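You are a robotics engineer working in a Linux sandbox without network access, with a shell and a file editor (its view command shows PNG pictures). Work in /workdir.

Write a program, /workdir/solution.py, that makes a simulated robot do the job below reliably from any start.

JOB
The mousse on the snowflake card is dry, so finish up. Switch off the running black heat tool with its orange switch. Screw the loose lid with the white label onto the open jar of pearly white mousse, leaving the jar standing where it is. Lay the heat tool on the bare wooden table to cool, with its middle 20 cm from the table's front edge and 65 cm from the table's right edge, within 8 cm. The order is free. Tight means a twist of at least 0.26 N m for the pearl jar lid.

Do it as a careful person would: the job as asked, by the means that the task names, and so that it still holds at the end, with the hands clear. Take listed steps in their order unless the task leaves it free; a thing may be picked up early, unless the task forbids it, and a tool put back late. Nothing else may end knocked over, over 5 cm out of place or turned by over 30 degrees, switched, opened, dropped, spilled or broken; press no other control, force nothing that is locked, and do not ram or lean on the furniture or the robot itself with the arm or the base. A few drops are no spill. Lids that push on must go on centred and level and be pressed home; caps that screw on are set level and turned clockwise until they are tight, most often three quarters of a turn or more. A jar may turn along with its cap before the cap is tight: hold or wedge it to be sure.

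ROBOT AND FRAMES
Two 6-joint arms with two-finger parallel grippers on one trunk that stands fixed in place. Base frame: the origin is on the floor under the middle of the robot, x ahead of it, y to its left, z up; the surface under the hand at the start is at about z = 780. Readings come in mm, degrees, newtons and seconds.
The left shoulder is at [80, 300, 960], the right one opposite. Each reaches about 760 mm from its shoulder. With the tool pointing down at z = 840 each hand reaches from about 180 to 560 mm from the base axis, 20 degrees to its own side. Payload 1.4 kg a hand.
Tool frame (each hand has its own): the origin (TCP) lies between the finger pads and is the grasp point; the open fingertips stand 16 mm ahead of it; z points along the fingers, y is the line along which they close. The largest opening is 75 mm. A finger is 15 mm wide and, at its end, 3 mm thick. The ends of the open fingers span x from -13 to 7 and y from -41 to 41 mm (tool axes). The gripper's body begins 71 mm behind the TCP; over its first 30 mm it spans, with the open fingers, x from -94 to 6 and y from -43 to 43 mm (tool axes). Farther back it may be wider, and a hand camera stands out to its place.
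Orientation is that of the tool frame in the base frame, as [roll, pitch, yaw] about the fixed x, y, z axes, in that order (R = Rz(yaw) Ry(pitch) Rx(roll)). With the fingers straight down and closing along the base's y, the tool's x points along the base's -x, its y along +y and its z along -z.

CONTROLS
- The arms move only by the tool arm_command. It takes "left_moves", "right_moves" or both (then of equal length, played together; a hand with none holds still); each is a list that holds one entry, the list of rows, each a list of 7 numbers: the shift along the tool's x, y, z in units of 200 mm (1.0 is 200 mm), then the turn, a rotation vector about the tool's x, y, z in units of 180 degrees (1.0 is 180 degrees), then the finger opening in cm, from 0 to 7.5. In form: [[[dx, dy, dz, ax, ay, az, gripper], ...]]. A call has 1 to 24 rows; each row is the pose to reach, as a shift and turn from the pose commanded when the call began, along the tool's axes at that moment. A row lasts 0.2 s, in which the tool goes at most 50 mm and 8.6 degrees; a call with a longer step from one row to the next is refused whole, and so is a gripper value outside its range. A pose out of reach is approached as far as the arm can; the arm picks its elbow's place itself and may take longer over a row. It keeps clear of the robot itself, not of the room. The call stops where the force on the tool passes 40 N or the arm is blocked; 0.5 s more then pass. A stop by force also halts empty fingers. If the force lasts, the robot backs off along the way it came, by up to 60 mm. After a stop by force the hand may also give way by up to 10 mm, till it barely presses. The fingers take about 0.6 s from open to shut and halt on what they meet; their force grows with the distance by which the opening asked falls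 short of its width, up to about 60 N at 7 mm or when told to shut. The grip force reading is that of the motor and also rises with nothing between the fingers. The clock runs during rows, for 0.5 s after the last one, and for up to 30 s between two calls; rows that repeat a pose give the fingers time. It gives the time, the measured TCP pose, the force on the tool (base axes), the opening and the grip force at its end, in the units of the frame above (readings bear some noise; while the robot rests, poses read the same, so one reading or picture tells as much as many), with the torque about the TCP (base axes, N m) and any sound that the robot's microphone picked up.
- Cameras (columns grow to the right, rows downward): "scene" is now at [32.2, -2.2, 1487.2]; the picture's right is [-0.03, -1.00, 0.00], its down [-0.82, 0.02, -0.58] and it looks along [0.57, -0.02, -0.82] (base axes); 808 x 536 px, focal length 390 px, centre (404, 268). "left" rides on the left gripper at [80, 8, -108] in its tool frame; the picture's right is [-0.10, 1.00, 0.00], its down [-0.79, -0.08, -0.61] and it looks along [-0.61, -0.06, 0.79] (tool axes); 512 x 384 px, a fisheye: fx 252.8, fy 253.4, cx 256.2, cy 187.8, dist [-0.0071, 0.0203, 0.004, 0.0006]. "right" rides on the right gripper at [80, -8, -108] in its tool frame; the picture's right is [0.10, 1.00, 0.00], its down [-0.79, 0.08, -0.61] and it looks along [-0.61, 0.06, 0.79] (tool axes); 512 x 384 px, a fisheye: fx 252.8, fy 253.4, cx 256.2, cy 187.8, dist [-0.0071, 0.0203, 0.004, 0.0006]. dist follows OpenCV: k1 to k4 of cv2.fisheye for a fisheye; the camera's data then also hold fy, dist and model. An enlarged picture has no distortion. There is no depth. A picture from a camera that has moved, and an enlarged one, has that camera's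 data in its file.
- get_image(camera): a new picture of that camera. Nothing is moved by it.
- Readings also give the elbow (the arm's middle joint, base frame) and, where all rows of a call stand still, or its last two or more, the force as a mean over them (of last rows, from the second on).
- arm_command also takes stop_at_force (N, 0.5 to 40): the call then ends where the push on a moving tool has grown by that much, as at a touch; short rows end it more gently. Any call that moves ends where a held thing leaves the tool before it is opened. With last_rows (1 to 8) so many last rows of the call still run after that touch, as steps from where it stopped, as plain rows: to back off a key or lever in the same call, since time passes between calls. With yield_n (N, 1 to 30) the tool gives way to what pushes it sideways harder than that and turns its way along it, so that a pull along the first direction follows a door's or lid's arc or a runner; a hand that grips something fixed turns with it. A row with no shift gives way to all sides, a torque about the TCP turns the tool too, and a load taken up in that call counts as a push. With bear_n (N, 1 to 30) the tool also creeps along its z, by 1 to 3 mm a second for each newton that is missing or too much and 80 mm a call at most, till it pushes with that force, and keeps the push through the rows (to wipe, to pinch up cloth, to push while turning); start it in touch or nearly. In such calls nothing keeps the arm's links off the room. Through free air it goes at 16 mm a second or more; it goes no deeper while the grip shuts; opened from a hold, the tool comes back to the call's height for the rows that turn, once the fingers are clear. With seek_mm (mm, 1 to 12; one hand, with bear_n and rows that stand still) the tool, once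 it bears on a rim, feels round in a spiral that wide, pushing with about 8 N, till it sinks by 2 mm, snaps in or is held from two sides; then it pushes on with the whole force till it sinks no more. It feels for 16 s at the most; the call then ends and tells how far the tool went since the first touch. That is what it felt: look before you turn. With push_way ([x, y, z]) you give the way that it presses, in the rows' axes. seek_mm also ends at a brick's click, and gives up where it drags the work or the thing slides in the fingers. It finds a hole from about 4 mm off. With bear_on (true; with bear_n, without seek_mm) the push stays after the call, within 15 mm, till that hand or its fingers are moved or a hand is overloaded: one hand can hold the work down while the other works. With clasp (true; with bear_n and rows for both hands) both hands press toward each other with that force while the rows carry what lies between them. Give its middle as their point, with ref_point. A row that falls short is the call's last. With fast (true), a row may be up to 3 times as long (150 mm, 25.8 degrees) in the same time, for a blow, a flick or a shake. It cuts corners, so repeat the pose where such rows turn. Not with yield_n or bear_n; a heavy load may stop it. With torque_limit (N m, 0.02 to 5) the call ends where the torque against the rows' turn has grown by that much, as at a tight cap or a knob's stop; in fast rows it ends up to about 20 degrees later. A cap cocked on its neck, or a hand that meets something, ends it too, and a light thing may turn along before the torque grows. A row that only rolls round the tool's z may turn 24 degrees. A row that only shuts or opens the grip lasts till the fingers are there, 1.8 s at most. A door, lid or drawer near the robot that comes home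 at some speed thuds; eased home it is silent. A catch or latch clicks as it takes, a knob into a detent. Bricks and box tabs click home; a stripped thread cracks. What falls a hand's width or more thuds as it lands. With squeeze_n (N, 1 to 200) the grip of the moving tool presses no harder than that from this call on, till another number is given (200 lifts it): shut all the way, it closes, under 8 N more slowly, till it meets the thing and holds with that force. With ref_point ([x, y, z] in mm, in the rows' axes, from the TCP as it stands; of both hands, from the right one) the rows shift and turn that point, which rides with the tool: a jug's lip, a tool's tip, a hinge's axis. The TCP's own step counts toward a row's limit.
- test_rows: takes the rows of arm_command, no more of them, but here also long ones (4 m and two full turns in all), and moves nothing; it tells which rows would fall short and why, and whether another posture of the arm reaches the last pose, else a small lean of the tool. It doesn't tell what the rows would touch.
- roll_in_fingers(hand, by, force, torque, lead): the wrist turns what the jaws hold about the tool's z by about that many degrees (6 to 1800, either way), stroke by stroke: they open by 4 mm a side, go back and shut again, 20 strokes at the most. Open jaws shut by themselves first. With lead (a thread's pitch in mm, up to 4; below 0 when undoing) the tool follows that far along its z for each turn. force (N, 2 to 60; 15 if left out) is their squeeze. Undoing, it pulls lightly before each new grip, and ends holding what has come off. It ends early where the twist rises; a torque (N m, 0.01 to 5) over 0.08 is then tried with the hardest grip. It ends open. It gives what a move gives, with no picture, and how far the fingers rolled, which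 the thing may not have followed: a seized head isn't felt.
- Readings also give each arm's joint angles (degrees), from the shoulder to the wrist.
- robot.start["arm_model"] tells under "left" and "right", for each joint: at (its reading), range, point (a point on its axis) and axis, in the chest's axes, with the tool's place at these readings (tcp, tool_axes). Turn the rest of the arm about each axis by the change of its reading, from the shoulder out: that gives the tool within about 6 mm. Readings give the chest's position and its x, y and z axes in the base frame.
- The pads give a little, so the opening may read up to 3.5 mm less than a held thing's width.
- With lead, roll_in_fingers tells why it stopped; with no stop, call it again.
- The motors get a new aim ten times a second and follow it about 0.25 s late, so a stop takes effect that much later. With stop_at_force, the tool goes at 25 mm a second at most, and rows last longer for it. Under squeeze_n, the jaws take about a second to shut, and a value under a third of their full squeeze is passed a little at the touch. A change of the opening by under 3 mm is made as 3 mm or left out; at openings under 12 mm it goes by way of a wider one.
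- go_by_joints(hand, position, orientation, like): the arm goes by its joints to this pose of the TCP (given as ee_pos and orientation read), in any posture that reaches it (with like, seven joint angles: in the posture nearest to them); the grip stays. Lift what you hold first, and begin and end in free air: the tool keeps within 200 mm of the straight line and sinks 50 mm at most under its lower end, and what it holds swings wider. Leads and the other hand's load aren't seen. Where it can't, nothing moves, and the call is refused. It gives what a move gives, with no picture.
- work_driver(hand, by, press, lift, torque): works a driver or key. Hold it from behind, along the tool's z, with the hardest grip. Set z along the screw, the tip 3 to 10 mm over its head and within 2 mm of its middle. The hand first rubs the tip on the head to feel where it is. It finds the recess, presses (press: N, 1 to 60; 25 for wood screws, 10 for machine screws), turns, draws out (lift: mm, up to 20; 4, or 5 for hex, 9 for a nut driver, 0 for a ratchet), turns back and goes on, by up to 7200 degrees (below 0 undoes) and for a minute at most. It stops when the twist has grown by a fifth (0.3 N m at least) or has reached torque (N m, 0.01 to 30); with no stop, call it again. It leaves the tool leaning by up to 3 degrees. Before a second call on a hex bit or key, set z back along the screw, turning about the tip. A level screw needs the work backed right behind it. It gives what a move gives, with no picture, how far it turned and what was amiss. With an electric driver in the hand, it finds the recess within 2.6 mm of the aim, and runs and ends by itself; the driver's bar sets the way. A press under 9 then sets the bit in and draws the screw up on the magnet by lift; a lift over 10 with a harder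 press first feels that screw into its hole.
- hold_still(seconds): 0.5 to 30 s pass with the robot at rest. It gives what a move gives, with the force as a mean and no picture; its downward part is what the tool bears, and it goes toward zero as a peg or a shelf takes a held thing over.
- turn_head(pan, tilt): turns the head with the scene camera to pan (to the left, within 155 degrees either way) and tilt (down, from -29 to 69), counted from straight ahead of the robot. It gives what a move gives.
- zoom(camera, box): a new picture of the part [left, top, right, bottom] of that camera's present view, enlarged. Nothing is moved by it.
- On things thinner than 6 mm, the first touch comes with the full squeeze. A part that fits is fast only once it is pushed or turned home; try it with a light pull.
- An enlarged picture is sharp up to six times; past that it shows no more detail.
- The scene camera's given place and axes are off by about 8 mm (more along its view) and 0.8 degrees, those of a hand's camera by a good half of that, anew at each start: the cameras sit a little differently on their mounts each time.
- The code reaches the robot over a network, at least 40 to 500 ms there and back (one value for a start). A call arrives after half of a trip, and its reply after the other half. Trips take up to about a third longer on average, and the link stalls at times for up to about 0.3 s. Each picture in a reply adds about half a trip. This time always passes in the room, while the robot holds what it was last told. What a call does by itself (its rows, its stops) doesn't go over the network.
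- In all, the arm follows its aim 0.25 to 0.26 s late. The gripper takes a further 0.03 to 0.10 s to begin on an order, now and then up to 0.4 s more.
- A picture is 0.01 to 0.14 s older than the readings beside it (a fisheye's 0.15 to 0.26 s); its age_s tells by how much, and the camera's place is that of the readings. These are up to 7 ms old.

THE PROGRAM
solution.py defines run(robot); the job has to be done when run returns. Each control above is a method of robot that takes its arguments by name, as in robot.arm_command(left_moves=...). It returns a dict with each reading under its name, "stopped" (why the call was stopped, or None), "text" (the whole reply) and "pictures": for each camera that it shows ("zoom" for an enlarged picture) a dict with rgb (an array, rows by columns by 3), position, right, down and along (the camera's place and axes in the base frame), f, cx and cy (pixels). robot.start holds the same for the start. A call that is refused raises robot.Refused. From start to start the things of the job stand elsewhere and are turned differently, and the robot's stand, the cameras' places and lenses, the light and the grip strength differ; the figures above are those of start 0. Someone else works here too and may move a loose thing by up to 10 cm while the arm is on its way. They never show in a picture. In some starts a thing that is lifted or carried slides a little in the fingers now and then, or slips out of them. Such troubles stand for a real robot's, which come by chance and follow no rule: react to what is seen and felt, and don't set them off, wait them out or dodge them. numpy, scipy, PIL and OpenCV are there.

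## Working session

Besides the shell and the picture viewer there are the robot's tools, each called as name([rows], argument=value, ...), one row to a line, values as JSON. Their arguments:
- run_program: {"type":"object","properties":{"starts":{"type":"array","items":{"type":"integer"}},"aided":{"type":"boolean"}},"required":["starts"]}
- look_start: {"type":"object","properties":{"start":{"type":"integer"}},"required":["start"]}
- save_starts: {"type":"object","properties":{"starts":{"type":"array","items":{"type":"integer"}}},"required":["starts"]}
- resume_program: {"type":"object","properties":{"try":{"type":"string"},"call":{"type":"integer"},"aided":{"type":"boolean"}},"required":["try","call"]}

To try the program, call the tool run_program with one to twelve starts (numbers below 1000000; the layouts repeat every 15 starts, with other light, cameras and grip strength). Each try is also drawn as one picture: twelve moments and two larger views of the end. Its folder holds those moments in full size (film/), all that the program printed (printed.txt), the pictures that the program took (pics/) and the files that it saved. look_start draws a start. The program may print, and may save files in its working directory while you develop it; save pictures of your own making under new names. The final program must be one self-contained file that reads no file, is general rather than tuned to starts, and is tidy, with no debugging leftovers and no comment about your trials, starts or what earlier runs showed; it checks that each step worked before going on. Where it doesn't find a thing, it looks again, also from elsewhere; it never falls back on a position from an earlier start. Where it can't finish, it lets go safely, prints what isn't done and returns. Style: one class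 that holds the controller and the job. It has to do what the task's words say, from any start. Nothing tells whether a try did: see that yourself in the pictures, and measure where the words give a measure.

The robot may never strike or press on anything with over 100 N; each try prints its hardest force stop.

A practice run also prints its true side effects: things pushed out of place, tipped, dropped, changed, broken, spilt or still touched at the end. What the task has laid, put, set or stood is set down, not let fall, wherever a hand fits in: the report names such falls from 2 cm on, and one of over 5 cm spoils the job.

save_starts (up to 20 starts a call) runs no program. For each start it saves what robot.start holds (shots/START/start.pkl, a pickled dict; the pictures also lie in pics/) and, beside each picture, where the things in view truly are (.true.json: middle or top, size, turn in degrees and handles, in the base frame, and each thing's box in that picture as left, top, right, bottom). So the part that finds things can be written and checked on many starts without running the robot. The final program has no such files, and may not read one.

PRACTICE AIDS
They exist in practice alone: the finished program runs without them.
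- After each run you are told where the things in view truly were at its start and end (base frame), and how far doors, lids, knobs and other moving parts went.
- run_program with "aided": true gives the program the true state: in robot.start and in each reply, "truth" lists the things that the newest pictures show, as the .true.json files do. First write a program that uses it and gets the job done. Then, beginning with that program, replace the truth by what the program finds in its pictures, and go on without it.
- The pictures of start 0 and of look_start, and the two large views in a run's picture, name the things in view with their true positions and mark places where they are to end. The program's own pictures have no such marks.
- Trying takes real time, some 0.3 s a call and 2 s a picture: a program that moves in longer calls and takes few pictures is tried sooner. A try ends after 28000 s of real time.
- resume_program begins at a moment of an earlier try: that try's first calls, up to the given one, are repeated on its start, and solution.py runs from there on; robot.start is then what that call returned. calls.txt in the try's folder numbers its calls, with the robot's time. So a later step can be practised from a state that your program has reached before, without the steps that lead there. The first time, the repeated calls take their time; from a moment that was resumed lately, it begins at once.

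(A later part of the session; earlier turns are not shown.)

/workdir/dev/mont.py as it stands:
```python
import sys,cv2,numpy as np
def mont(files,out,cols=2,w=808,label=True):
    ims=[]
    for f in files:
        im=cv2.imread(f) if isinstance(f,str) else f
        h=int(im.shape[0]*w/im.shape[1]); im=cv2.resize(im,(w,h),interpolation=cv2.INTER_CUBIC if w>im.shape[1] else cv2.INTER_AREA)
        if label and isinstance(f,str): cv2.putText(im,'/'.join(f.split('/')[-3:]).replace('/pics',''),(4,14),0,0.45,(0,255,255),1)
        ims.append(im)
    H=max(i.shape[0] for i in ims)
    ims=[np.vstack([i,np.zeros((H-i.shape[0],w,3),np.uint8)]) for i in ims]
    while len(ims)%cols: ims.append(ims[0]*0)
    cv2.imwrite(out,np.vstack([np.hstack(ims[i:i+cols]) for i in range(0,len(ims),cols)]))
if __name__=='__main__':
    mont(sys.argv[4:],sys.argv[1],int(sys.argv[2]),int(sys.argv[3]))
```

View /workdir/runs/055_start544444/film.png

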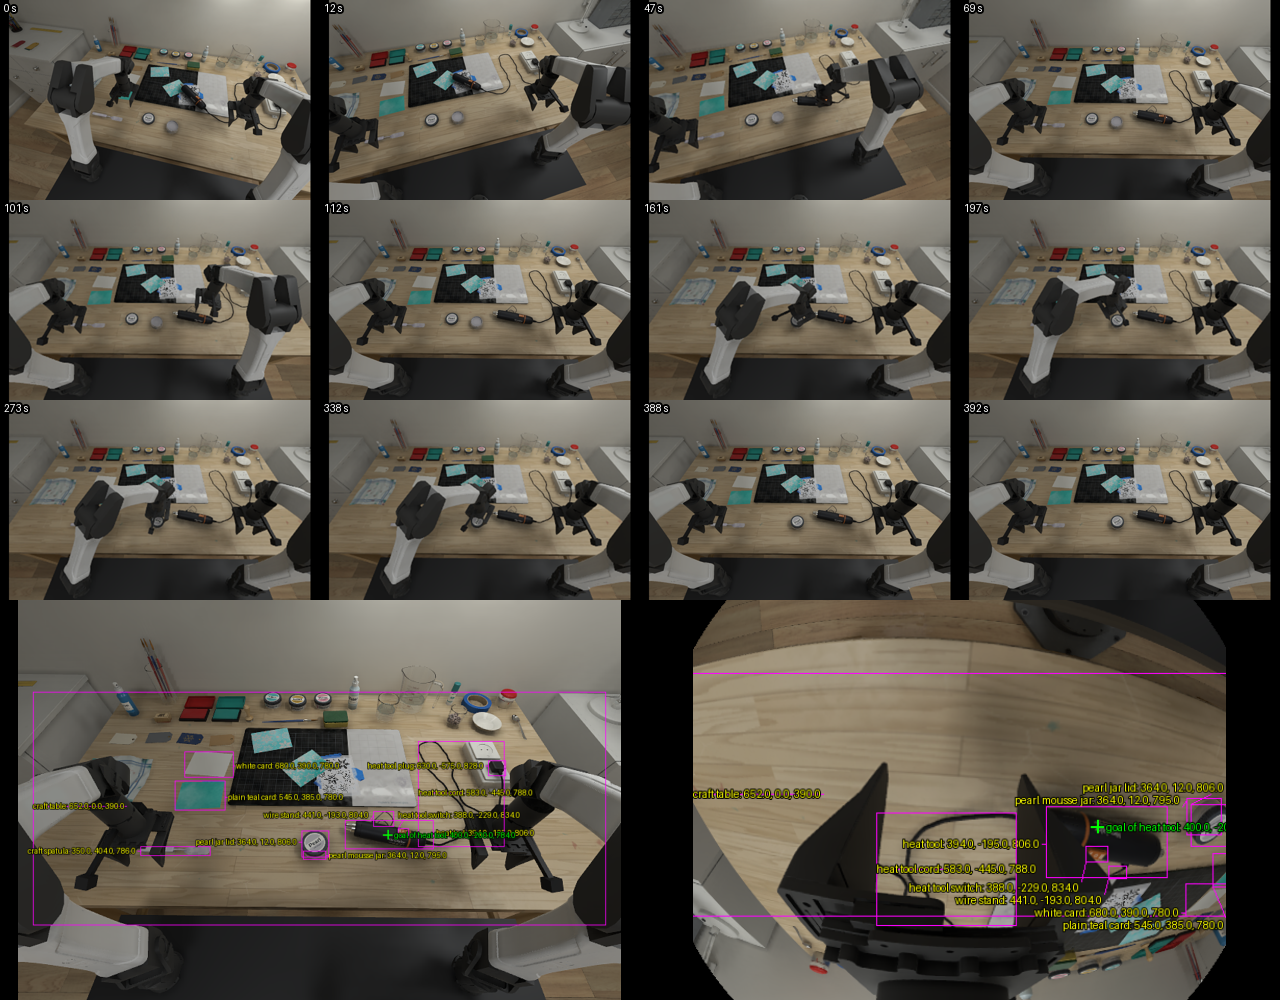

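run_program(starts=[700002,711118,722234,733347,744448,755564,766668,777772,788889,800015,811121,822232])

```text
start 700002: the program ran to its end; ended at 484 s after 438 calls; force stops 0; side effects: none; picture: runs/056_start700002/film.png
truly, at the start (base frame, mm): heat tool switch middle [567.0, -53.0, 841.0], turned to 14.0 degrees (shut 0.0, open 14.0); pearl mousse jar middle [306.0, 93.0, 795.0], turned -135.0 degrees; heat tool middle [591.0, -28.0, 813.0], turned 45.0 degrees; craft table middle [652.0, 50.0, 390.0], turned -90.0 degrees; pearl jar lid middle [390.0, 210.0, 787.0], turned -90.0 degrees; craft spatula middle [350.0, 454.0, 786.0], turned -90.0 degrees; plain teal card middle [545.0, 435.0, 780.0], its own corners [[486.0, 501.0, 780.0], [496.0, 361.0, 780.0], [604.0, 369.0, 780.0], [594.0, 509.0, 780.0]], 100% lying open; heat tool cord middle [605.0, -359.0, 788.0]; heat tool plug middle [630.0, -525.0, 828.0], turned -90.0 degrees; left tape strip middle [593.0, 54.0, 789.0], turned -90.0 degrees; white card middle [680.0, 440.0, 780.0], its own corners [[632.0, 514.0, 780.0], [620.0, 375.0, 780.0], [728.0, 366.0, 780.0], [740.0, 505.0, 780.0]], 100% lying open; right tape strip middle [633.0, -82.0, 789.0], turned -90.0 degrees; wire stand middle [632.0, -52.0, 813.0], turned to 0.0 degrees (shut 0.0, open 65.0); teal snowflake card middle [662.0, 96.0, 787.0], its own corners [[575.0, 112.0, 787.0], [668.0, 7.0, 788.0], [748.0, 79.0, 787.0], [656.0, 184.0, 787.0]], 100% lying open; snowflake stencil middle [627.0, -7.0, 787.0], turned -84.0 degrees; glass craft mat middle [683.0, 41.0, 783.0], turned -90.0 degrees
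truly, at the end (base frame, mm): heat tool switch middle [387.0, -184.0, 834.0], turned to -0.1 degrees (shut 0.0, open 14.0); pearl mousse jar middle [305.0, 92.0, 795.0], turned -156.0 degrees; heat tool middle [397.0, -150.0, 806.0], turned 71.0 degrees; craft table middle [652.0, 50.0, 390.0], turned -90.0 degrees; craft spatula middle [350.0, 454.0, 786.0], turned -90.0 degrees; plain teal card middle [545.0, 435.0, 780.0], its own corners [[486.0, 501.0, 780.0], [496.0, 361.0, 780.0], [604.0, 369.0, 780.0], [594.0, 509.0, 780.0]], 100% lying open; wire stand middle [444.0, -154.0, 804.0], turned to 0.0 degrees (shut 0.0, open 65.0); heat tool cord middle [571.0, -394.0, 788.0]; pearl jar lid middle [305.0, 92.0, 806.0], turned -44.0 degrees; heat tool plug middle [630.0, -525.0, 828.0], turned -90.0 degrees; white card middle [680.0, 440.0, 780.0], its own corners [[632.0, 514.0, 780.0], [620.0, 375.0, 780.0], [728.0, 366.0, 780.0], [740.0, 505.0, 780.0]], 100% lying open
truly, parts that move: heat tool switch turns from 0 (shut) to 14 (open) degrees: 14 at the start, -2.9 to 14 on the way, -0.1 at the end; wire stand turns from 0 (shut) to 65 (open) degrees: 0 at the start, 0 to 0 on the way, 0 at the end
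Trouble: the hand's camera doesn't show the heat tool
Trouble: the right hand was stopped: stopped in row 6 (right hand): the held thing left the tool; the commanded pose is now the measured one
Trouble: the hand's camera doesn't show the heat tool
Trouble: the hand's camera doesn't show the heat tool
Trouble: the hand's camera doesn't show the heat tool
Trouble: the hand's camera doesn't show the heat tool
Trouble: the hand's camera doesn't show the heat tool
The job is done.

start 711118: the program ran to its end; ended at 284 s after 280 calls; force stops 0; side effects: none; picture: runs/056_start711118/film.png
truly, at the start (base frame, mm): heat tool switch middle [567.0, -103.0, 841.0], turned to 14.0 degrees (shut 0.0, open 14.0); pearl mousse jar middle [361.0, -31.0, 795.0], turned 48.0 degrees; heat tool middle [591.0, -78.0, 813.0], turned 45.0 degrees; craft table middle [652.0, 0.0, 390.0], turned -90.0 degrees; pearl jar lid middle [390.0, 160.0, 787.0], turned -90.0 degrees; craft spatula middle [350.0, 404.0, 786.0], turned -90.0 degrees; plain teal card middle [545.0, 385.0, 780.0], its own corners [[486.0, 451.0, 780.0], [496.0, 311.0, 780.0], [604.0, 319.0, 780.0], [594.0, 459.0, 780.0]], 100% lying open; heat tool cord middle [605.0, -409.0, 788.0]; right tape strip middle [633.0, -132.0, 789.0], turned -90.0 degrees; wire stand middle [632.0, -102.0, 813.0], turned to 0.0 degrees (shut 0.0, open 65.0); white card middle [680.0, 390.0, 780.0], its own corners [[632.0, 464.0, 780.0], [620.0, 325.0, 780.0], [728.0, 316.0, 780.0], [740.0, 455.0, 780.0]], 100% lying open; snowflake stencil middle [627.0, -57.0, 787.0], turned -84.0 degrees; heat tool plug middle [630.0, -575.0, 828.0], turned -90.0 degrees; left tape strip middle [593.0, 4.0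, 789.0], turned -90.0 degrees; teal snowflake card middle [662.0, 46.0, 787.0], its own corners [[575.0, 62.0, 787.0], [668.0, -43.0, 788.0], [748.0, 29.0, 787.0], [656.0, 134.0, 787.0]], 100% lying open; far tape strip middle [713.0, -35.0, 789.0], turned -90.0 degrees
truly, at the end (base frame, mm): heat tool switch middle [382.0, -226.0, 834.0], turned to -0.1 degrees (shut 0.0, open 14.0); pearl mousse jar middle [368.0, -34.0, 795.0], turned 41.0 degrees; heat tool middle [392.0, -193.0, 806.0], turned 70.0 degrees; craft table middle [652.0, 0.0, 390.0], turned -90.0 degrees; craft spatula middle [350.0, 404.0, 786.0], turned -90.0 degrees; wire stand middle [439.0, -197.0, 804.0], turned to 0.0 degrees (shut 0.0, open 65.0); plain teal card middle [545.0, 385.0, 780.0], its own corners [[486.0, 451.0, 780.0], [496.0, 311.0, 780.0], [604.0, 319.0, 780.0], [594.0, 459.0, 780.0]], 100% lying open; heat tool cord middle [563.0, -439.0, 788.0]; pearl jar lid middle [368.0, -34.0, 806.0], turned -24.0 degrees; heat tool plug middle [630.0, -575.0, 828.0], turned -90.0 degrees; white card middle [680.0, 390.0, 780.0], its own corners [[632.0, 464.0, 780.0], [620.0, 325.0, 780.0], [728.0, 316.0, 780.0], [740.0, 455.0, 780.0]], 100% lying open
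truly, parts that move: heat tool switch turns from 0 (shut) to 14 (open) degrees: 14 at the start, -2.3 to 14 on the way, -0.1 at the end; wire stand turns from 0 (shut) to 65 (open) degrees: 0 at the start, 0 to 0 on the way, 0 at the end
The job is done.

start 722234: the program ran to its end; ended at 341 s after 354 calls; force stops 0; side effects: none; picture: runs/056_start722234/film.png
truly, at the start (base frame, mm): heat tool switch middle [517.0, -103.0, 841.0], turned to 14.0 degrees (shut 0.0, open 14.0); pearl mousse jar middle [277.0, 72.0, 795.0], turned 4.0 degrees; heat tool middle [541.0, -78.0, 813.0], turned 45.0 degrees; craft table middle [602.0, 0.0, 390.0], turned -90.0 degrees; plain teal card middle [495.0, 385.0, 780.0], its own corners [[436.0, 451.0, 780.0], [446.0, 311.0, 780.0], [554.0, 319.0, 780.0], [544.0, 459.0, 780.0]], 100% lying open; pearl jar lid middle [340.0, 160.0, 787.0], turned -90.0 degrees; craft spatula middle [300.0, 404.0, 786.0], turned -90.0 degrees; heat tool cord middle [555.0, -409.0, 788.0]; right tape strip middle [583.0, -132.0, 789.0], turned -90.0 degrees; white card middle [630.0, 390.0, 780.0], its own corners [[582.0, 464.0, 780.0], [570.0, 325.0, 780.0], [678.0, 316.0, 780.0], [690.0, 455.0, 780.0]], 100% lying open; wire stand middle [582.0, -102.0, 813.0], turned to 0.0 degrees (shut 0.0, open 65.0); snowflake stencil middle [577.0, -57.0, 787.0], turned -84.0 degrees; heat tool plug middle [580.0, -575.0, 828.0], turned -90.0 degrees; left tape strip middle [543.0, 4.0, 789.0], turned -90.0 degrees; teal snowflake card middle [612.0, 46.0, 787.0], its own corners [[525.0, 62.0, 787.0], [618.0, -43.0, 788.0], [698.0, 29.0, 787.0], [606.0, 134.0, 787.0]], 100% lying open; brown gift tag middle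 [750.0, 370.0, 781.0], turned -82.0 degrees
truly, at the end (base frame, mm): heat tool switch middle [356.0, -216.0, 834.0], turned to -0.0 degrees (shut 0.0, open 14.0); pearl mousse jar middle [268.0, 77.0, 795.0], turned -15.0 degrees; heat tool middle [350.0, -181.0, 806.0], turned 97.0 degrees; craft table middle [602.0, 0.0, 390.0], turned -90.0 degrees; craft spatula middle [300.0, 404.0, 786.0], turned -90.0 degrees; plain teal card middle [495.0, 385.0, 780.0], its own corners [[436.0, 451.0, 780.0], [446.0, 311.0, 780.0], [554.0, 319.0, 780.0], [544.0, 459.0, 780.0]], 100% lying open; wire stand middle [394.0, -164.0, 804.0], turned to 0.0 degrees (shut 0.0, open 65.0); heat tool cord middle [557.0, -446.0, 788.0]; pearl jar lid middle [268.0, 77.0, 806.0], turned -27.0 degrees; heat tool plug middle [580.0, -575.0, 828.0], turned -90.0 degrees; white card middle [630.0, 390.0, 780.0], its own corners [[582.0, 464.0, 780.0], [570.0, 325.0, 780.0], [678.0, 316.0, 780.0], [690.0, 455.0, 780.0]], 100% lying open; cotton rag middle [545.0, 696.0, 781.0], its own corners [[427.0, 809.0, 781.0], [428.0, 593.0, 781.0], [647.0, 592.0, 781.0], [647.0, 807.0, 782.0]], 100% lying open; right tape strip middle [583.0, -132.0, 789.0], turned -90.0 degrees
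truly, parts that move: heat tool switch turns from 0 (shut) to 14 (open) degrees: 14 at the start, -2.2 to 14 on the way, -0 at the end; wire stand turns from 0 (shut) to 65 (open) degrees: 0 at the start, 0 to 0 on the way, 0 at the end
Trouble: the hand's camera doesn't show the heat tool
Trouble: the lid has moved
The job is done.

start 733347: the program ran to its end; ended at 284 s after 303 calls; force stops 0; side effects: none; picture: runs/056_start733347/film.png
truly, at the start (base frame, mm): heat tool switch middle [567.0, -53.0, 841.0], turned to 14.0 degrees (shut 0.0, open 14.0); pearl mousse jar middle [306.0, 93.0, 795.0], turned -135.0 degrees; heat tool middle [591.0, -28.0, 813.0], turned 45.0 degrees; craft table middle [652.0, 50.0, 390.0], turned -90.0 degrees; pearl jar lid middle [390.0, 210.0, 787.0], turned -90.0 degrees; craft spatula middle [350.0, 454.0, 786.0], turned -90.0 degrees; plain teal card middle [545.0, 435.0, 780.0], its own corners [[486.0, 501.0, 780.0], [496.0, 361.0, 780.0], [604.0, 369.0, 780.0], [594.0, 509.0, 780.0]], 100% lying open; heat tool cord middle [605.0, -359.0, 788.0]; heat tool plug middle [630.0, -525.0, 828.0], turned -90.0 degrees; left tape strip middle [593.0, 54.0, 789.0], turned -90.0 degrees; white card middle [680.0, 440.0, 780.0], its own corners [[632.0, 514.0, 780.0], [620.0, 375.0, 780.0], [728.0, 366.0, 780.0], [740.0, 505.0, 780.0]], 100% lying open; right tape strip middle [633.0, -82.0, 789.0], turned -90.0 degrees; wire stand middle [632.0, -52.0, 813.0], turned to 0.0 degrees (shut 0.0, open 65.0); teal snowflake card middle [662.0, 96.0, 787.0], its own corners [[575.0, 112.0, 787.0], [668.0, 7.0, 788.0], [748.0, 79.0, 787.0], [656.0, 184.0, 787.0]], 100% lying open; snowflake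 stencil middle [627.0, -7.0, 787.0], turned -84.0 degrees; glass craft mat middle [683.0, 41.0, 783.0], turned -90.0 degrees
truly, at the end (base frame, mm): heat tool switch middle [394.0, -189.0, 834.0], turned to -0.1 degrees (shut 0.0, open 14.0); pearl mousse jar middle [308.0, 84.0, 795.0], turned -129.0 degrees; heat tool middle [404.0, -155.0, 806.0], turned 71.0 degrees; craft table middle [652.0, 50.0, 390.0], turned -90.0 degrees; craft spatula middle [350.0, 454.0, 786.0], turned -90.0 degrees; plain teal card middle [545.0, 435.0, 780.0], its own corners [[486.0, 501.0, 780.0], [496.0, 361.0, 780.0], [604.0, 369.0, 780.0], [594.0, 509.0, 780.0]], 100% lying open; wire stand middle [451.0, -159.0, 804.0], turned to 0.0 degrees (shut 0.0, open 65.0); heat tool cord middle [577.0, -397.0, 788.0]; pearl jar lid middle [308.0, 84.0, 806.0], turned -15.0 degrees; heat tool plug middle [630.0, -525.0, 828.0], turned -90.0 degrees; white card middle [680.0, 440.0, 780.0], its own corners [[632.0, 514.0, 780.0], [620.0, 375.0, 780.0], [728.0, 366.0, 780.0], [740.0, 505.0, 780.0]], 100% lying open
truly, parts that move: heat tool switch turns from 0 (shut) to 14 (open) degrees: 14 at the start, -2.9 to 14 on the way, -0.1 at the end; wire stand turns from 0 (shut) to 65 (open) degrees: 0 at the start, 0 to 0 on the way, 0 at the end
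Trouble: the hand's camera doesn't show the heat tool
The job is done.

start 744448: the program ran to its end; ended at 319 s after 281 calls; force stops 0; side effects: none; picture: runs/056_start744448/film.png
truly, at the start (base frame, mm): heat tool switch middle [567.0, -103.0, 841.0], turned to 14.0 degrees (shut 0.0, open 14.0); pearl mousse jar middle [361.0, -31.0, 795.0], turned 48.0 degrees; heat tool middle [591.0, -78.0, 813.0], turned 45.0 degrees; craft table middle [652.0, 0.0, 390.0], turned -90.0 degrees; pearl jar lid middle [390.0, 160.0, 787.0], turned -90.0 degrees; craft spatula middle [350.0, 404.0, 786.0], turned -90.0 degrees; plain teal card middle [545.0, 385.0, 780.0], its own corners [[486.0, 451.0, 780.0], [496.0, 311.0, 780.0], [604.0, 319.0, 780.0], [594.0, 459.0, 780.0]], 100% lying open; heat tool cord middle [605.0, -409.0, 788.0]; right tape strip middle [633.0, -132.0, 789.0], turned -90.0 degrees; wire stand middle [632.0, -102.0, 813.0], turned to 0.0 degrees (shut 0.0, open 65.0); white card middle [680.0, 390.0, 780.0], its own corners [[632.0, 464.0, 780.0], [620.0, 325.0, 780.0], [728.0, 316.0, 780.0], [740.0, 455.0, 780.0]], 100% lying open; snowflake stencil middle [627.0, -57.0, 787.0], turned -84.0 degrees; heat tool plug middle [630.0, -575.0, 828.0], turned -90.0 degrees; left tape strip middle [593.0, 4.0, 789.0], turned -90.0 degrees; teal snowflake card middle [662.0, 46.0, 787.0], its own corners [[575.0, 62.0, 787.0], [668.0, -43.0, 788.0], [748.0, 29.0, 787.0], [656.0, 134.0, 787.0]], 100% lying open; far tape strip middle [713.0, -35.0, 789.0], turned -90.0 degrees
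truly, at the end (base frame, mm): heat tool switch middle [382.0, -226.0, 834.0], turned to -0.1 degrees (shut 0.0, open 14.0); pearl mousse jar middle [370.0, -37.0, 795.0], turned 50.0 degrees; heat tool middle [394.0, -193.0, 806.0], turned 68.0 degrees; craft table middle [652.0, 0.0, 390.0], turned -90.0 degrees; craft spatula middle [350.0, 404.0, 786.0], turned -90.0 degrees; wire stand middle [441.0, -200.0, 804.0], turned to 0.0 degrees (shut 0.0, open 65.0); plain teal card middle [545.0, 385.0, 780.0], its own corners [[486.0, 451.0, 780.0], [496.0, 311.0, 780.0], [604.0, 319.0, 780.0], [594.0, 459.0, 780.0]], 100% lying open; heat tool cord middle [562.0, -438.0, 788.0]; pearl jar lid middle [370.0, -37.0, 806.0], turned -18.0 degrees; heat tool plug middle [630.0, -575.0, 828.0], turned -90.0 degrees; white card middle [680.0, 390.0, 780.0], its own corners [[632.0, 464.0, 780.0], [620.0, 325.0, 780.0], [728.0, 316.0, 780.0], [740.0, 455.0, 780.0]], 100% lying open
truly, parts that move: heat tool switch turns from 0 (shut) to 14 (open) degrees: 14 at the start, -3 to 14 on the way, -0.1 at the end; wire stand turns from 0 (shut) to 65 (open) degrees: 0 at the start, 0 to 0 on the way, 0 at the end
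The job is done.

start 755564: the program ran to its end; ended at 292 s after 297 calls; force stops 0; side effects: none; picture: runs/056_start755564/film.png
truly, at the start (base frame, mm): heat tool switch middle [517.0, -103.0, 841.0], turned to 14.0 degrees (shut 0.0, open 14.0); pearl mousse jar middle [277.0, 72.0, 795.0], turned 4.0 degrees; heat tool middle [541.0, -78.0, 813.0], turned 45.0 degrees; craft table middle [602.0, 0.0, 390.0], turned -90.0 degrees; plain teal card middle [495.0, 385.0, 780.0], its own corners [[436.0, 451.0, 780.0], [446.0, 311.0, 780.0], [554.0, 319.0, 780.0], [544.0, 459.0, 780.0]], 100% lying open; pearl jar lid middle [340.0, 160.0, 787.0], turned -90.0 degrees; craft spatula middle [300.0, 404.0, 786.0], turned -90.0 degrees; heat tool cord middle [555.0, -409.0, 788.0]; right tape strip middle [583.0, -132.0, 789.0], turned -90.0 degrees; white card middle [630.0, 390.0, 780.0], its own corners [[582.0, 464.0, 780.0], [570.0, 325.0, 780.0], [678.0, 316.0, 780.0], [690.0, 455.0, 780.0]], 100% lying open; wire stand middle [582.0, -102.0, 813.0], turned to 0.0 degrees (shut 0.0, open 65.0); snowflake stencil middle [577.0, -57.0, 787.0], turned -84.0 degrees; heat tool plug middle [580.0, -575.0, 828.0], turned -90.0 degrees; left tape strip middle [543.0, 4.0, 789.0], turned -90.0 degrees; teal snowflake card middle [612.0, 46.0, 787.0], its own corners [[525.0, 62.0, 787.0], [618.0, -43.0, 788.0], [698.0, 29.0, 787.0], [606.0, 134.0, 787.0]], 100% lying open; brown gift tag middle [750.0, 370.0, 781.0], turned -82.0 degrees
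truly, at the end (base frame, mm): heat tool switch middle [357.0, -200.0, 834.0], turned to -0.1 degrees (shut 0.0, open 14.0); pearl mousse jar middle [286.0, 63.0, 795.0], turned -16.0 degrees; heat tool middle [357.0, -165.0, 806.0], turned 88.0 degrees; craft table middle [602.0, 0.0, 390.0], turned -90.0 degrees; craft spatula middle [300.0, 404.0, 786.0], turned -90.0 degrees; plain teal card middle [495.0, 385.0, 780.0], its own corners [[436.0, 451.0, 780.0], [446.0, 311.0, 780.0], [554.0, 319.0, 780.0], [544.0, 459.0, 780.0]], 100% lying open; heat tool cord middle [548.0, -441.0, 788.0]; wire stand middle [403.0, -154.0, 804.0], turned to 0.0 degrees (shut 0.0, open 65.0); pearl jar lid middle [286.0, 63.0, 806.0], turned -27.0 degrees; heat tool plug middle [580.0, -575.0, 828.0], turned -90.0 degrees; white card middle [630.0, 390.0, 780.0], its own corners [[582.0, 464.0, 780.0], [570.0, 325.0, 780.0], [678.0, 316.0, 780.0], [690.0, 455.0, 780.0]], 100% lying open; cotton rag middle [545.0, 696.0, 781.0], its own corners [[427.0, 809.0, 781.0], [428.0, 593.0, 781.0], [647.0, 592.0, 781.0], [647.0, 807.0, 782.0]], 100% lying open; right tape strip middle [583.0, -132.0, 789.0], turned -90.0 degrees
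truly, parts that move: heat tool switch turns from 0 (shut) to 14 (open) degrees: 14 at the start, -2.5 to 14 on the way, -0.1 at the end; wire stand turns from 0 (shut) to 65 (open) degrees: 0 at the start, 0 to 0 on the way, 0 at the end
The job is done.

start 766668: the program ran to its end; ended at 282 s after 278 calls; force stops 0; side effects: none; picture: runs/056_start766668/film.png
truly, at the start (base frame, mm): heat tool switch middle [617.0, -103.0, 841.0], turned to 14.0 degrees (shut 0.0, open 14.0); pearl mousse jar middle [405.0, 23.0, 795.0], turned 52.0 degrees; heat tool middle [641.0, -78.0, 813.0], turned 45.0 degrees; craft table middle [702.0, 0.0, 390.0], turned -90.0 degrees; craft spatula middle [400.0, 404.0, 786.0], turned -90.0 degrees; pearl jar lid middle [440.0, 160.0, 787.0], turned -90.0 degrees; plain teal card middle [595.0, 385.0, 780.0], its own corners [[536.0, 451.0, 780.0], [546.0, 311.0, 780.0], [654.0, 319.0, 780.0], [644.0, 459.0, 780.0]], 100% lying open; heat tool cord middle [655.0, -409.0, 788.0]; right tape strip middle [683.0, -132.0, 789.0], turned -90.0 degrees; wire stand middle [682.0, -102.0, 813.0], turned to 0.0 degrees (shut 0.0, open 65.0); white card middle [730.0, 390.0, 780.0], its own corners [[682.0, 464.0, 780.0], [670.0, 325.0, 780.0], [778.0, 316.0, 780.0], [790.0, 455.0, 780.0]], 100% lying open; snowflake stencil middle [677.0, -57.0, 787.0], turned -84.0 degrees; left tape strip middle [643.0, 4.0, 789.0], turned -90.0 degrees; heat tool plug middle [680.0, -575.0, 828.0], turned -90.0 degrees; teal snowflake card middle [712.0, 46.0, 787.0], its own corners [[625.0, 62.0, 787.0], [718.0, -43.0, 788.0], [798.0, 29.0, 787.0], [706.0, 134.0, 787.0]], 100% lying open
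truly, at the end (base frame, mm): heat tool switch middle [453.0, -221.0, 834.0], turned to -0.1 degrees (shut 0.0, open 14.0); pearl mousse jar middle [408.0, 22.0, 795.0], turned 49.0 degrees; heat tool middle [459.0, -186.0, 806.0], turned 77.0 degrees; craft table middle [702.0, 0.0, 390.0], turned -90.0 degrees; craft spatula middle [400.0, 404.0, 786.0], turned -90.0 degrees; wire stand middle [507.0, -185.0, 804.0], turned to 0.0 degrees (shut 0.0, open 65.0); plain teal card middle [595.0, 385.0, 780.0], its own corners [[536.0, 451.0, 780.0], [546.0, 311.0, 780.0], [654.0, 319.0, 780.0], [644.0, 459.0, 780.0]], 100% lying open; heat tool cord middle [635.0, -444.0, 788.0]; pearl jar lid middle [408.0, 22.0, 806.0], turned -13.0 degrees
truly, parts that move: heat tool switch turns from 0 (shut) to 14 (open) degrees: 14 at the start, -2.7 to 14 on the way, -0.1 at the end; wire stand turns from 0 (shut) to 65 (open) degrees: 0 at the start, 0 to 0 on the way, 0 at the end
The job is done.

start 777772: the program ran to its end; ended at 309 s after 286 calls; force stops 0; side effects: none; picture: runs/056_start777772/film.png
truly, at the start (base frame, mm): heat tool switch middle [617.0, -103.0, 841.0], turned to 14.0 degrees (shut 0.0, open 14.0); pearl mousse jar middle [432.0, 69.0, 795.0], turned 82.0 degrees; heat tool middle [641.0, -78.0, 813.0], turned 45.0 degrees; craft table middle [702.0, 0.0, 390.0], turned -90.0 degrees; craft spatula middle [400.0, 404.0, 786.0], turned -90.0 degrees; pearl jar lid middle [440.0, 160.0, 787.0], turned -90.0 degrees; plain teal card middle [595.0, 385.0, 780.0], its own corners [[536.0, 451.0, 780.0], [546.0, 311.0, 780.0], [654.0, 319.0, 780.0], [644.0, 459.0, 780.0]], 100% lying open; heat tool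 cord middle [655.0, -409.0, 788.0]; right tape strip middle [683.0, -132.0, 789.0], turned -90.0 degrees; wire stand middle [682.0, -102.0, 813.0], turned to 0.0 degrees (shut 0.0, open 65.0); white card middle [730.0, 390.0, 780.0], its own corners [[682.0, 464.0, 780.0], [670.0, 325.0, 780.0], [778.0, 316.0, 780.0], [790.0, 455.0, 780.0]], 100% lying open; snowflake stencil middle [677.0, -57.0, 787.0], turned -84.0 degrees; left tape strip middle [643.0, 4.0, 789.0], turned -90.0 degrees; heat tool plug middle [680.0, -575.0, 828.0], turned -90.0 degrees; teal snowflake card middle [712.0, 46.0, 787.0], its own corners [[625.0, 62.0, 787.0], [718.0, -43.0, 788.0], [798.0, 29.0, 787.0], [706.0, 134.0, 787.0]], 100% lying open
truly, at the end (base frame, mm): heat tool switch middle [453.0, -236.0, 834.0], turned to -0.1 degrees (shut 0.0, open 14.0); pearl mousse jar middle [438.0, 78.0, 795.0], turned 69.0 degrees; heat tool middle [445.0, -202.0, 806.0], turned 101.0 degrees; craft table middle [702.0, 0.0, 390.0], turned -90.0 degrees; craft spatula middle [400.0, 404.0, 786.0], turned -90.0 degrees; wire stand middle [487.0, -182.0, 804.0], turned to 0.0 degrees (shut 0.0, open 65.0); plain teal card middle [595.0, 385.0, 780.0], its own corners [[536.0, 451.0, 780.0], [546.0, 311.0, 780.0], [654.0, 319.0, 780.0], [644.0, 459.0, 780.0]], 100% lying open; pearl jar lid middle [438.0, 78.0, 806.0], turned -14.0 degrees; heat tool cord middle [667.0, -453.0, 787.0]
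truly, parts that move: heat tool switch turns from 0 (shut) to 14 (open) degrees: 14 at the start, -1.7 to 14 on the way, -0.1 at the end; wire stand turns from 0 (shut) to 65 (open) degrees: 0 at the start, 0 to 0 on the way, 0 at the end
The job is done.

start 788889: the program ran to its end; ended at 322 s after 329 calls; force stops 0; side effects: none; picture: runs/056_start788889/film.png
truly, at the start (base frame, mm): heat tool switch middle [567.0, -53.0, 841.0], turned to 14.0 degrees (shut 0.0, open 14.0); pearl mousse jar middle [330.0, 51.0, 795.0], turned 143.0 degrees; heat tool middle [591.0, -28.0, 813.0], turned 45.0 degrees; craft table middle [652.0, 50.0, 390.0], turned -90.0 degrees; pearl jar lid middle [390.0, 210.0, 787.0], turned -90.0 degrees; craft spatula middle [350.0, 454.0, 786.0], turned -90.0 degrees; plain teal card middle [545.0, 435.0, 780.0], its own corners [[486.0, 501.0, 780.0], [496.0, 361.0, 780.0], [604.0, 369.0, 780.0], [594.0, 509.0, 780.0]], 100% lying open; heat tool cord middle [605.0, -359.0, 788.0]; left tape strip middle [593.0, 54.0, 789.0], turned -90.0 degrees; heat tool plug middle [630.0, -525.0, 828.0], turned -90.0 degrees; white card middle [680.0, 440.0, 780.0], its own corners [[632.0, 514.0, 780.0], [620.0, 375.0, 780.0], [728.0, 366.0, 780.0], [740.0, 505.0, 780.0]], 100% lying open; right tape strip middle [633.0, -82.0, 789.0], turned -90.0 degrees; teal snowflake card middle [662.0, 96.0, 787.0], its own corners [[575.0, 112.0, 787.0], [668.0, 7.0, 788.0], [748.0, 79.0, 787.0], [656.0, 184.0, 787.0]], 100% lying open; wire stand middle [632.0, -52.0, 813.0], turned to 0.0 degrees (shut 0.0, open 65.0); snowflake stencil middle [627.0, -7.0, 787.0], turned -84.0 degrees; glass craft mat middle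 [683.0, 41.0, 783.0], turned -90.0 degrees
truly, at the end (base frame, mm): heat tool switch middle [396.0, -192.0, 834.0], turned to -0.1 degrees (shut 0.0, open 14.0); pearl mousse jar middle [334.0, 48.0, 795.0], turned 131.0 degrees; heat tool middle [404.0, -157.0, 806.0], turned 75.0 degrees; craft table middle [652.0, 50.0, 390.0], turned -90.0 degrees; craft spatula middle [350.0, 454.0, 786.0], turned -90.0 degrees; plain teal card middle [545.0, 435.0, 780.0], its own corners [[486.0, 501.0, 780.0], [496.0, 361.0, 780.0], [604.0, 369.0, 780.0], [594.0, 509.0, 780.0]], 100% lying open; wire stand middle [451.0, -158.0, 804.0], turned to 0.0 degrees (shut 0.0, open 65.0); heat tool cord middle [580.0, -400.0, 788.0]; pearl jar lid middle [334.0, 48.0, 806.0], turned -24.0 degrees; heat tool plug middle [630.0, -525.0, 828.0], turned -90.0 degrees; white card middle [680.0, 440.0, 780.0], its own corners [[632.0, 514.0, 780.0], [620.0, 375.0, 780.0], [728.0, 366.0, 780.0], [740.0, 505.0, 780.0]], 100% lying open
truly, parts that move: heat tool switch turns from 0 (shut) to 14 (open) degrees: 14 at the start, -0.2 to 14 on the way, -0.1 at the end; wire stand turns from 0 (shut) to 65 (open) degrees: 0 at the start, 0 to 0 on the way, 0 at the end
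Trouble: the right hand was stopped: stopped in row 5 (right hand): the held thing left the tool; the commanded pose is now the measured one
The job is done.

start 800015: the program ran to its end; ended at 356 s after 278 calls; force stops 0; side effects: none; picture: runs/056_start800015/film.png
truly, at the start (base frame, mm): heat tool switch middle [517.0, -103.0, 841.0], turned to 14.0 degrees (shut 0.0, open 14.0); pearl mousse jar middle [348.0, 41.0, 795.0], turned -45.0 degrees; heat tool middle [541.0, -78.0, 813.0], turned 45.0 degrees; craft table middle [602.0, 0.0, 390.0], turned -90.0 degrees; plain teal card middle [495.0, 385.0, 780.0], its own corners [[436.0, 451.0, 780.0], [446.0, 311.0, 780.0], [554.0, 319.0, 780.0], [544.0, 459.0, 780.0]], 100% lying open; pearl jar lid middle [340.0, 160.0, 787.0], turned -90.0 degrees; craft spatula middle [300.0, 404.0, 786.0], turned -90.0 degrees; heat tool cord middle [555.0, -409.0, 788.0]; right tape strip middle [583.0, -132.0, 789.0], turned -90.0 degrees; white card middle [630.0, 390.0, 780.0], its own corners [[582.0, 464.0, 780.0], [570.0, 325.0, 780.0], [678.0, 316.0, 780.0], [690.0, 455.0, 780.0]], 100% lying open; wire stand middle [582.0, -102.0, 813.0], turned to 0.0 degrees (shut 0.0, open 65.0); snowflake stencil middle [577.0, -57.0, 787.0], turned -84.0 degrees; heat tool plug middle [580.0, -575.0, 828.0], turned -90.0 degrees; left tape strip middle [543.0, 4.0, 789.0], turned -90.0 degrees; teal snowflake card middle [612.0, 46.0, 787.0], its own corners [[525.0, 62.0, 787.0], [618.0, -43.0, 788.0], [698.0, 29.0, 787.0], [606.0, 134.0, 787.0]], 100% lying open; brown gift tag middle [750.0, 370.0, 781.0], turned -82.0 degrees
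truly, at the end (base frame, mm): heat tool switch middle [365.0, -231.0, 834.0], turned to -0.0 degrees (shut 0.0, open 14.0); pearl mousse jar middle [350.0, 39.0, 795.0], turned -54.0 degrees; heat tool middle [363.0, -196.0, 806.0], turned 91.0 degrees; craft table middle [602.0, 0.0, 390.0], turned -90.0 degrees; craft spatula middle [300.0, 404.0, 786.0], turned -90.0 degrees; plain teal card middle [495.0, 385.0, 780.0], its own corners [[436.0, 451.0, 780.0], [446.0, 311.0, 780.0], [554.0, 319.0, 780.0], [544.0, 459.0, 780.0]], 100% lying open; wire stand middle [408.0, -184.0, 805.0], turned to 0.0 degrees (shut 0.0, open 65.0); heat tool cord middle [559.0, -451.0, 787.0]; heat tool plug middle [580.0, -575.0, 828.0], turned -90.0 degrees; white card middle [630.0, 390.0, 780.0], its own corners [[582.0, 464.0, 780.0], [570.0, 325.0, 780.0], [678.0, 316.0, 780.0], [690.0, 455.0, 780.0]], 100% lying open; pearl jar lid middle [350.0, 39.0, 806.0], turned -14.0 degrees; cotton rag middle [545.0, 696.0, 781.0], its own corners [[427.0, 809.0, 781.0], [428.0, 593.0, 781.0], [647.0, 592.0, 781.0], [647.0, 807.0, 782.0]], 100% lying open; right tape strip middle [583.0, -132.0, 789.0], turned -90.0 degrees
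truly, parts that move: heat tool switch turns from 0 (shut) to 14 (open) degrees: 14 at the start, -2.8 to 14 on the way, -0 at the end; wire stand turns from 0 (shut) to 65 (open) degrees: 0 at the start, 0 to 0 on the way, 0 at the end
The job is done.

start 811121: the program ran to its end; ended at 394 s after 332 calls; force stops 0; side effects: none; picture: runs/056_start811121/film.png
truly, at the start (base frame, mm): heat tool switch middle [517.0, -103.0, 841.0], turned to 14.0 degrees (shut 0.0, open 14.0); pearl mousse jar middle [312.0, 26.0, 795.0], turned -48.0 degrees; heat tool middle [541.0, -78.0, 813.0], turned 45.0 degrees; craft table middle [602.0, 0.0, 390.0], turned -90.0 degrees; plain teal card middle [495.0, 385.0, 780.0], its own corners [[436.0, 451.0, 780.0], [446.0, 311.0, 780.0], [554.0, 319.0, 780.0], [544.0, 459.0, 780.0]], 100% lying open; pearl jar lid middle [340.0, 160.0, 787.0], turned -90.0 degrees; craft spatula middle [300.0, 404.0, 786.0], turned -90.0 degrees; heat tool cord middle [555.0, -409.0, 788.0]; right tape strip middle [583.0, -132.0, 789.0], turned -90.0 degrees; white card middle [630.0, 390.0, 780.0], its own corners [[582.0, 464.0, 780.0], [570.0, 325.0, 780.0], [678.0, 316.0, 780.0], [690.0, 455.0, 780.0]], 100% lying open; wire stand middle [582.0, -102.0, 813.0], turned to 0.0 degrees (shut 0.0, open 65.0); snowflake stencil middle [577.0, -57.0, 787.0], turned -84.0 degrees; heat tool plug middle [580.0, -575.0, 828.0], turned -90.0 degrees; left tape strip middle [543.0, 4.0, 789.0], turned -90.0 degrees; teal snowflake card middle [612.0, 46.0, 787.0], its own corners [[525.0, 62.0, 787.0], [618.0, -43.0, 788.0], [698.0, 29.0, 787.0], [606.0, 134.0, 787.0]], 100% lying open; brown gift tag middle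 [750.0, 370.0, 781.0], turned -82.0 degrees
truly, at the end (base frame, mm): heat tool switch middle [351.0, -251.0, 834.0], turned to -0.1 degrees (shut 0.0, open 14.0); pearl mousse jar middle [324.0, 27.0, 795.0], turned -87.0 degrees; heat tool middle [359.0, -216.0, 806.0], turned 76.0 degrees; craft table middle [602.0, 0.0, 390.0], turned -90.0 degrees; craft spatula middle [300.0, 404.0, 786.0], turned -90.0 degrees; wire stand middle [406.0, -216.0, 804.0], turned to 0.0 degrees (shut 0.0, open 65.0); plain teal card middle [495.0, 385.0, 780.0], its own corners [[436.0, 451.0, 780.0], [446.0, 311.0, 780.0], [554.0, 319.0, 780.0], [544.0, 459.0, 780.0]], 100% lying open; heat tool cord middle [540.0, -451.0, 788.0]; heat tool plug middle [580.0, -575.0, 828.0], turned -90.0 degrees; white card middle [630.0, 390.0, 780.0], its own corners [[582.0, 464.0, 780.0], [570.0, 325.0, 780.0], [678.0, 316.0, 780.0], [690.0, 455.0, 780.0]], 100% lying open; pearl jar lid middle [324.0, 27.0, 806.0], turned -51.0 degrees; cotton rag middle [545.0, 696.0, 781.0], its own corners [[427.0, 809.0, 781.0], [428.0, 593.0, 781.0], [647.0, 592.0, 781.0], [647.0, 807.0, 782.0]], 100% lying open; right tape strip middle [583.0, -132.0, 789.0], turned -90.0 degrees
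truly, parts that move: heat tool switch turns from 0 (shut) to 14 (open) degrees: 14 at the start, -0.5 to 14 on the way, -0.1 at the end; wire stand turns from 0 (shut) to 65 (open) degrees: 0 at the start, 0 to 0 on the way, 0 at the end
The job is done.

start 822232: the program ran to its end; ended at 277 s after 261 calls; force stops 0; side effects: none; picture: runs/056_start822232/film.png
truly, at the start (base frame, mm): heat tool switch middle [617.0, -103.0, 841.0], turned to 14.0 degrees (shut 0.0, open 14.0); pearl mousse jar middle [432.0, 69.0, 795.0], turned 82.0 degrees; heat tool middle [641.0, -78.0, 813.0], turned 45.0 degrees; craft table middle [702.0, 0.0, 390.0], turned -90.0 degrees; craft spatula middle [400.0, 404.0, 786.0], turned -90.0 degrees; pearl jar lid middle [440.0, 160.0, 787.0], turned -90.0 degrees; plain teal card middle [595.0, 385.0, 780.0], its own corners [[536.0, 451.0, 780.0], [546.0, 311.0, 780.0], [654.0, 319.0, 780.0], [644.0, 459.0, 780.0]], 100% lying open; heat tool cord middle [655.0, -409.0, 788.0]; right tape strip middle [683.0, -132.0, 789.0], turned -90.0 degrees; wire stand middle [682.0, -102.0, 813.0], turned to 0.0 degrees (shut 0.0, open 65.0); white card middle [730.0, 390.0, 780.0], its own corners [[682.0, 464.0, 780.0], [670.0, 325.0, 780.0], [778.0, 316.0, 780.0], [790.0, 455.0, 780.0]], 100% lying open; snowflake stencil middle [677.0, -57.0, 787.0], turned -84.0 degrees; left tape strip middle [643.0, 4.0, 789.0], turned -90.0 degrees; heat tool plug middle [680.0, -575.0, 828.0], turned -90.0 degrees; teal snowflake card middle [712.0, 46.0, 787.0], its own corners [[625.0, 62.0, 787.0], [718.0, -43.0, 788.0], [798.0, 29.0, 787.0], [706.0, 134.0, 787.0]], 100% lying open
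truly, at the end (base frame, mm): heat tool switch middle [427.0, -228.0, 834.0], turned to -0.1 degrees (shut 0.0, open 14.0); pearl mousse jar middle [439.0, 79.0, 795.0], turned 66.0 degrees; heat tool middle [437.0, -195.0, 806.0], turned 72.0 degrees; craft table middle [702.0, 0.0, 390.0], turned -90.0 degrees; craft spatula middle [400.0, 404.0, 786.0], turned -90.0 degrees; wire stand middle [484.0, -198.0, 804.0], turned to 0.0 degrees (shut 0.0, open 65.0); plain teal card middle [595.0, 385.0, 780.0], its own corners [[536.0, 451.0, 780.0], [546.0, 311.0, 780.0], [654.0, 319.0, 780.0], [644.0, 459.0, 780.0]], 100% lying open; heat tool cord middle [619.0, -441.0, 788.0]; pearl jar lid middle [439.0, 79.0, 806.0], turned -18.0 degrees
truly, parts that move: heat tool switch turns from 0 (shut) to 14 (open) degrees: 14 at the start, -1.7 to 14 on the way, -0.1 at the end; wire stand turns from 0 (shut) to 65 (open) degrees: 0 at the start, 0 to 0 on the way, 0 at the end
The job is done.
```

```bash
cd /workdir && python3 -c "print([s%15 for s in [700002, 711118, 722234, 733347, 744448, 755564, 766668, 777772, 788889, 800015, 811121, 822232]])"; head -c 1500 runs/055_start566661/calls.txt; echo; tail -n 40 runs/055_start566661/calls.txt | cut -c1-220
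```

```text
[12, 13, 14, 12, 13, 14, 3, 7, 9, 5, 11, 7]
1 2.2 s arm_command
2 4.4 s arm_command
3 6.1 s turn_head
4 6.2 s get_image
5 8.2 s turn_head
6 8.3 s get_image
7 8.5 s zoom
8 10.1 s turn_head
9 10.2 s get_image
10 11.7 s arm_command
11 11.8 s zoom
12 15.7 s arm_command
13 16.9 s arm_command
14 17.0 s zoom
15 18.6 s arm_command
16 19.6 s arm_command
17 19.7 s zoom
18 22.2 s arm_command
19 23.9 s arm_command
20 24.1 s zoom
21 24.2 s test_rows
22 26.3 s arm_command
23 28.1 s arm_command
24 29.4 s arm_command
25 30.6 s arm_command
26 31.8 s arm_command
27 31.9 s zoom
28 33.8 s arm_command
29 33.9 s zoom
30 35.8 s arm_command
31 35.9 s zoom
32 37.9 s arm_command
33 38.0 s zoom
34 39.9 s arm_command
35 40.0 s zoom
36 41.7 s arm_command
37 43.1 s arm_command
38 44.5 s arm_command
39 45.9 s arm_command
40 47.4 s arm_command
41 48.8 s arm_command
42 50.2 s arm_command
43 51.2 s arm_command
44 52.5 s arm_command
45 54.7 s arm_command
46 58.3 s arm_command
47 59.6 s turn_head
48 59.7 s get_image
49 59.9 s zoom
50 61.4 s turn_head
51 61.5 s get_image
52 61.8 s zoom
53 64.8 s arm_command
54 66.7 s arm_command
55 67.9 s arm_command
56 68.0 s zoom
57 69.5 s arm_command
58 69.7 s zoom
59 71.2 s arm_command
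60 71.3 s zoom
61 73.5 s arm_command
62 74.5 s arm_command
63 74.6 s test_rows
64 76.2 s arm_command
65 76.3 s test_rows
66 78.5 s arm_command
67 78.6 s test_rows
68 80.9 s arm_command
69 82.3 s arm_command
70 83.3 s arm_command
71 84.3 s arm_command
72 84.5 s zoom
73 86.5 s arm_command
74 87.5 s arm_command
75 90.2 s arm_command
76 91.
235 238.2 s arm_command
236 238.3 s test_rows
237 240.1 s arm_command
238 240.2 s test_rows
239 242.1 s arm_command
240 242.2 s test_rows
241 244.0 s arm_command
242 244.1 s test_rows
243 245.9 s arm_command
244 246.1 s test_rows
245 247.9 s arm_command
246 248.0 s test_rows
247 249.8 s arm_command
248 249.9 s test_rows
249 251.8 s arm_command
250 251.9 s test_rows
251 253.7 s arm_command
252 253.8 s test_rows
253 255.6 s arm_command
254 255.7 s test_rows
255 258.0 s arm_command
256 259.0 s arm_command
257 260.6 s arm_command
258 262.0 s arm_command
259 263.1 s arm_command
260 264.5 s arm_command
261 265.9 s arm_command
262 269.9 s arm_command
263 271.1 s turn_head
264 271.1 s get_image
265 271.5 s zoom
266 272.7 s turn_head
267 272.9 s get_image
268 273.1 s zoom
269 274.6 s turn_head
270 274.7 s get_image
271 274.9 s zoom
272 276.4 s turn_head
273 276.6 s get_image
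274 276.9 s zoom
```

```bash
cd /workdir && cat dev/lib.py | head -60; cat dev/mk.sh; cat dev/ed.py; ls runs/056_start700002/pics | grep -v json | tr '\n' ' ' | cut -c1-3000; echo; cat runs/056_start700002/pics/$(ls runs/056_start700002/pics | grep json | sed -n 10p)
```

```text
import glob,pickle,sys
exec(''.join(open(f).read() for f in sorted(glob.glob('/workdir/src/[0-8]*.py'))))
np.set_printoptions(precision=2,suppress=True,linewidth=200)
sys.path.insert(0,'/workdir/dev')
from mont import mont
def data(run): return pickle.load(open(f'/workdir/runs/{run}/data.pkl','rb'))
def bgr(pic): return np.ascontiguousarray(pic['rgb'][:,:,::-1])
#!/bin/bash
cd /workdir; cat src/[0-8]*.py dev/dbg.py "$@" > solution.py; python3 -m py_compile solution.py
def sub(f, a, b):
    s=open(f).read(); assert s.count(a)==1,(f,a,s.count(a)); open(f,'w').write(s.replace(a,b))
def between(f, a, b, new):
    s=open(f).read(); i=s.index(a); k=s.index(b,i) if b else len(s); open(f,'w').write(s[:i]+new+s[k:])
000_left.png 000_right.png 000_scene.png 005_scene.png 007_scene.png 008_zoom.png 010_scene.png 012_zoom.png 016_zoom.png 018_zoom.png 019_zoom.png 025_scene.png 026_zoom.png 028_scene.png 032_zoom.png 034_zoom.png 039_zoom.png 044_zoom.png 052_scene.png 053_zoom.png 055_scene.png 059_zoom.png 061_zoom.png 062_zoom.png 068_scene.png 069_zoom.png 071_scene.png 075_zoom.png 077_zoom.png 078_zoom.png 084_scene.png 085_zoom.png 087_scene.png 091_zoom.png 093_zoom.png 094_zoom.png 099_scene.png 100_zoom.png 102_scene.png 105_zoom.png 111_zoom.png 112_zoom.png 117_scene.png 118_zoom.png 120_scene.png 123_zoom.png 125_zoom.png 127_zoom.png 132_scene.png 133_zoom.png 135_scene.png 138_zoom.png 140_zoom.png 141_zoom.png 146_zoom.png 151_zoom.png 153_zoom.png 155_zoom.png 157_zoom.png 170_scene.png 171_zoom.png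 175_zoom.png 177_zoom.png 193_zoom.png 207_zoom.png 212_scene.png 213_zoom.png 215_scene.png 216_zoom.png 218_scene.png 219_zoom.png 221_zoom.png 223_zoom.png 226_zoom.png 229_zoom.png 233_zoom.png 236_zoom.png 239_zoom.png 263_scene.png 264_zoom.png 288_zoom.png 303_zoom.png 306_zoom.png 308_zoom.png 313_zoom.png 347_zoom.png 363_zoom.png 369_zoom.png 371_zoom.png 374_zoom.png 416_zoom.png 431_zoom.png 435_zoom.png 437_zoom.png 440_zoom.png 467_scene.png 468_zoom.png 470_scene.png 471_zoom.png 473_scene.png 474_zoom.png 476_scene.png 477_zoom.png 

{"position": [471.9, -158.7, 892.7], "right": [-0.769, 0.6372, -0.0503], "down": [0.1652, 0.2743, 0.9473], "along": [0.6175, 0.7202, -0.3163], "f": 609.1, "cx": 253.3, "cy": 366.7, "age_s": 0.173}
```

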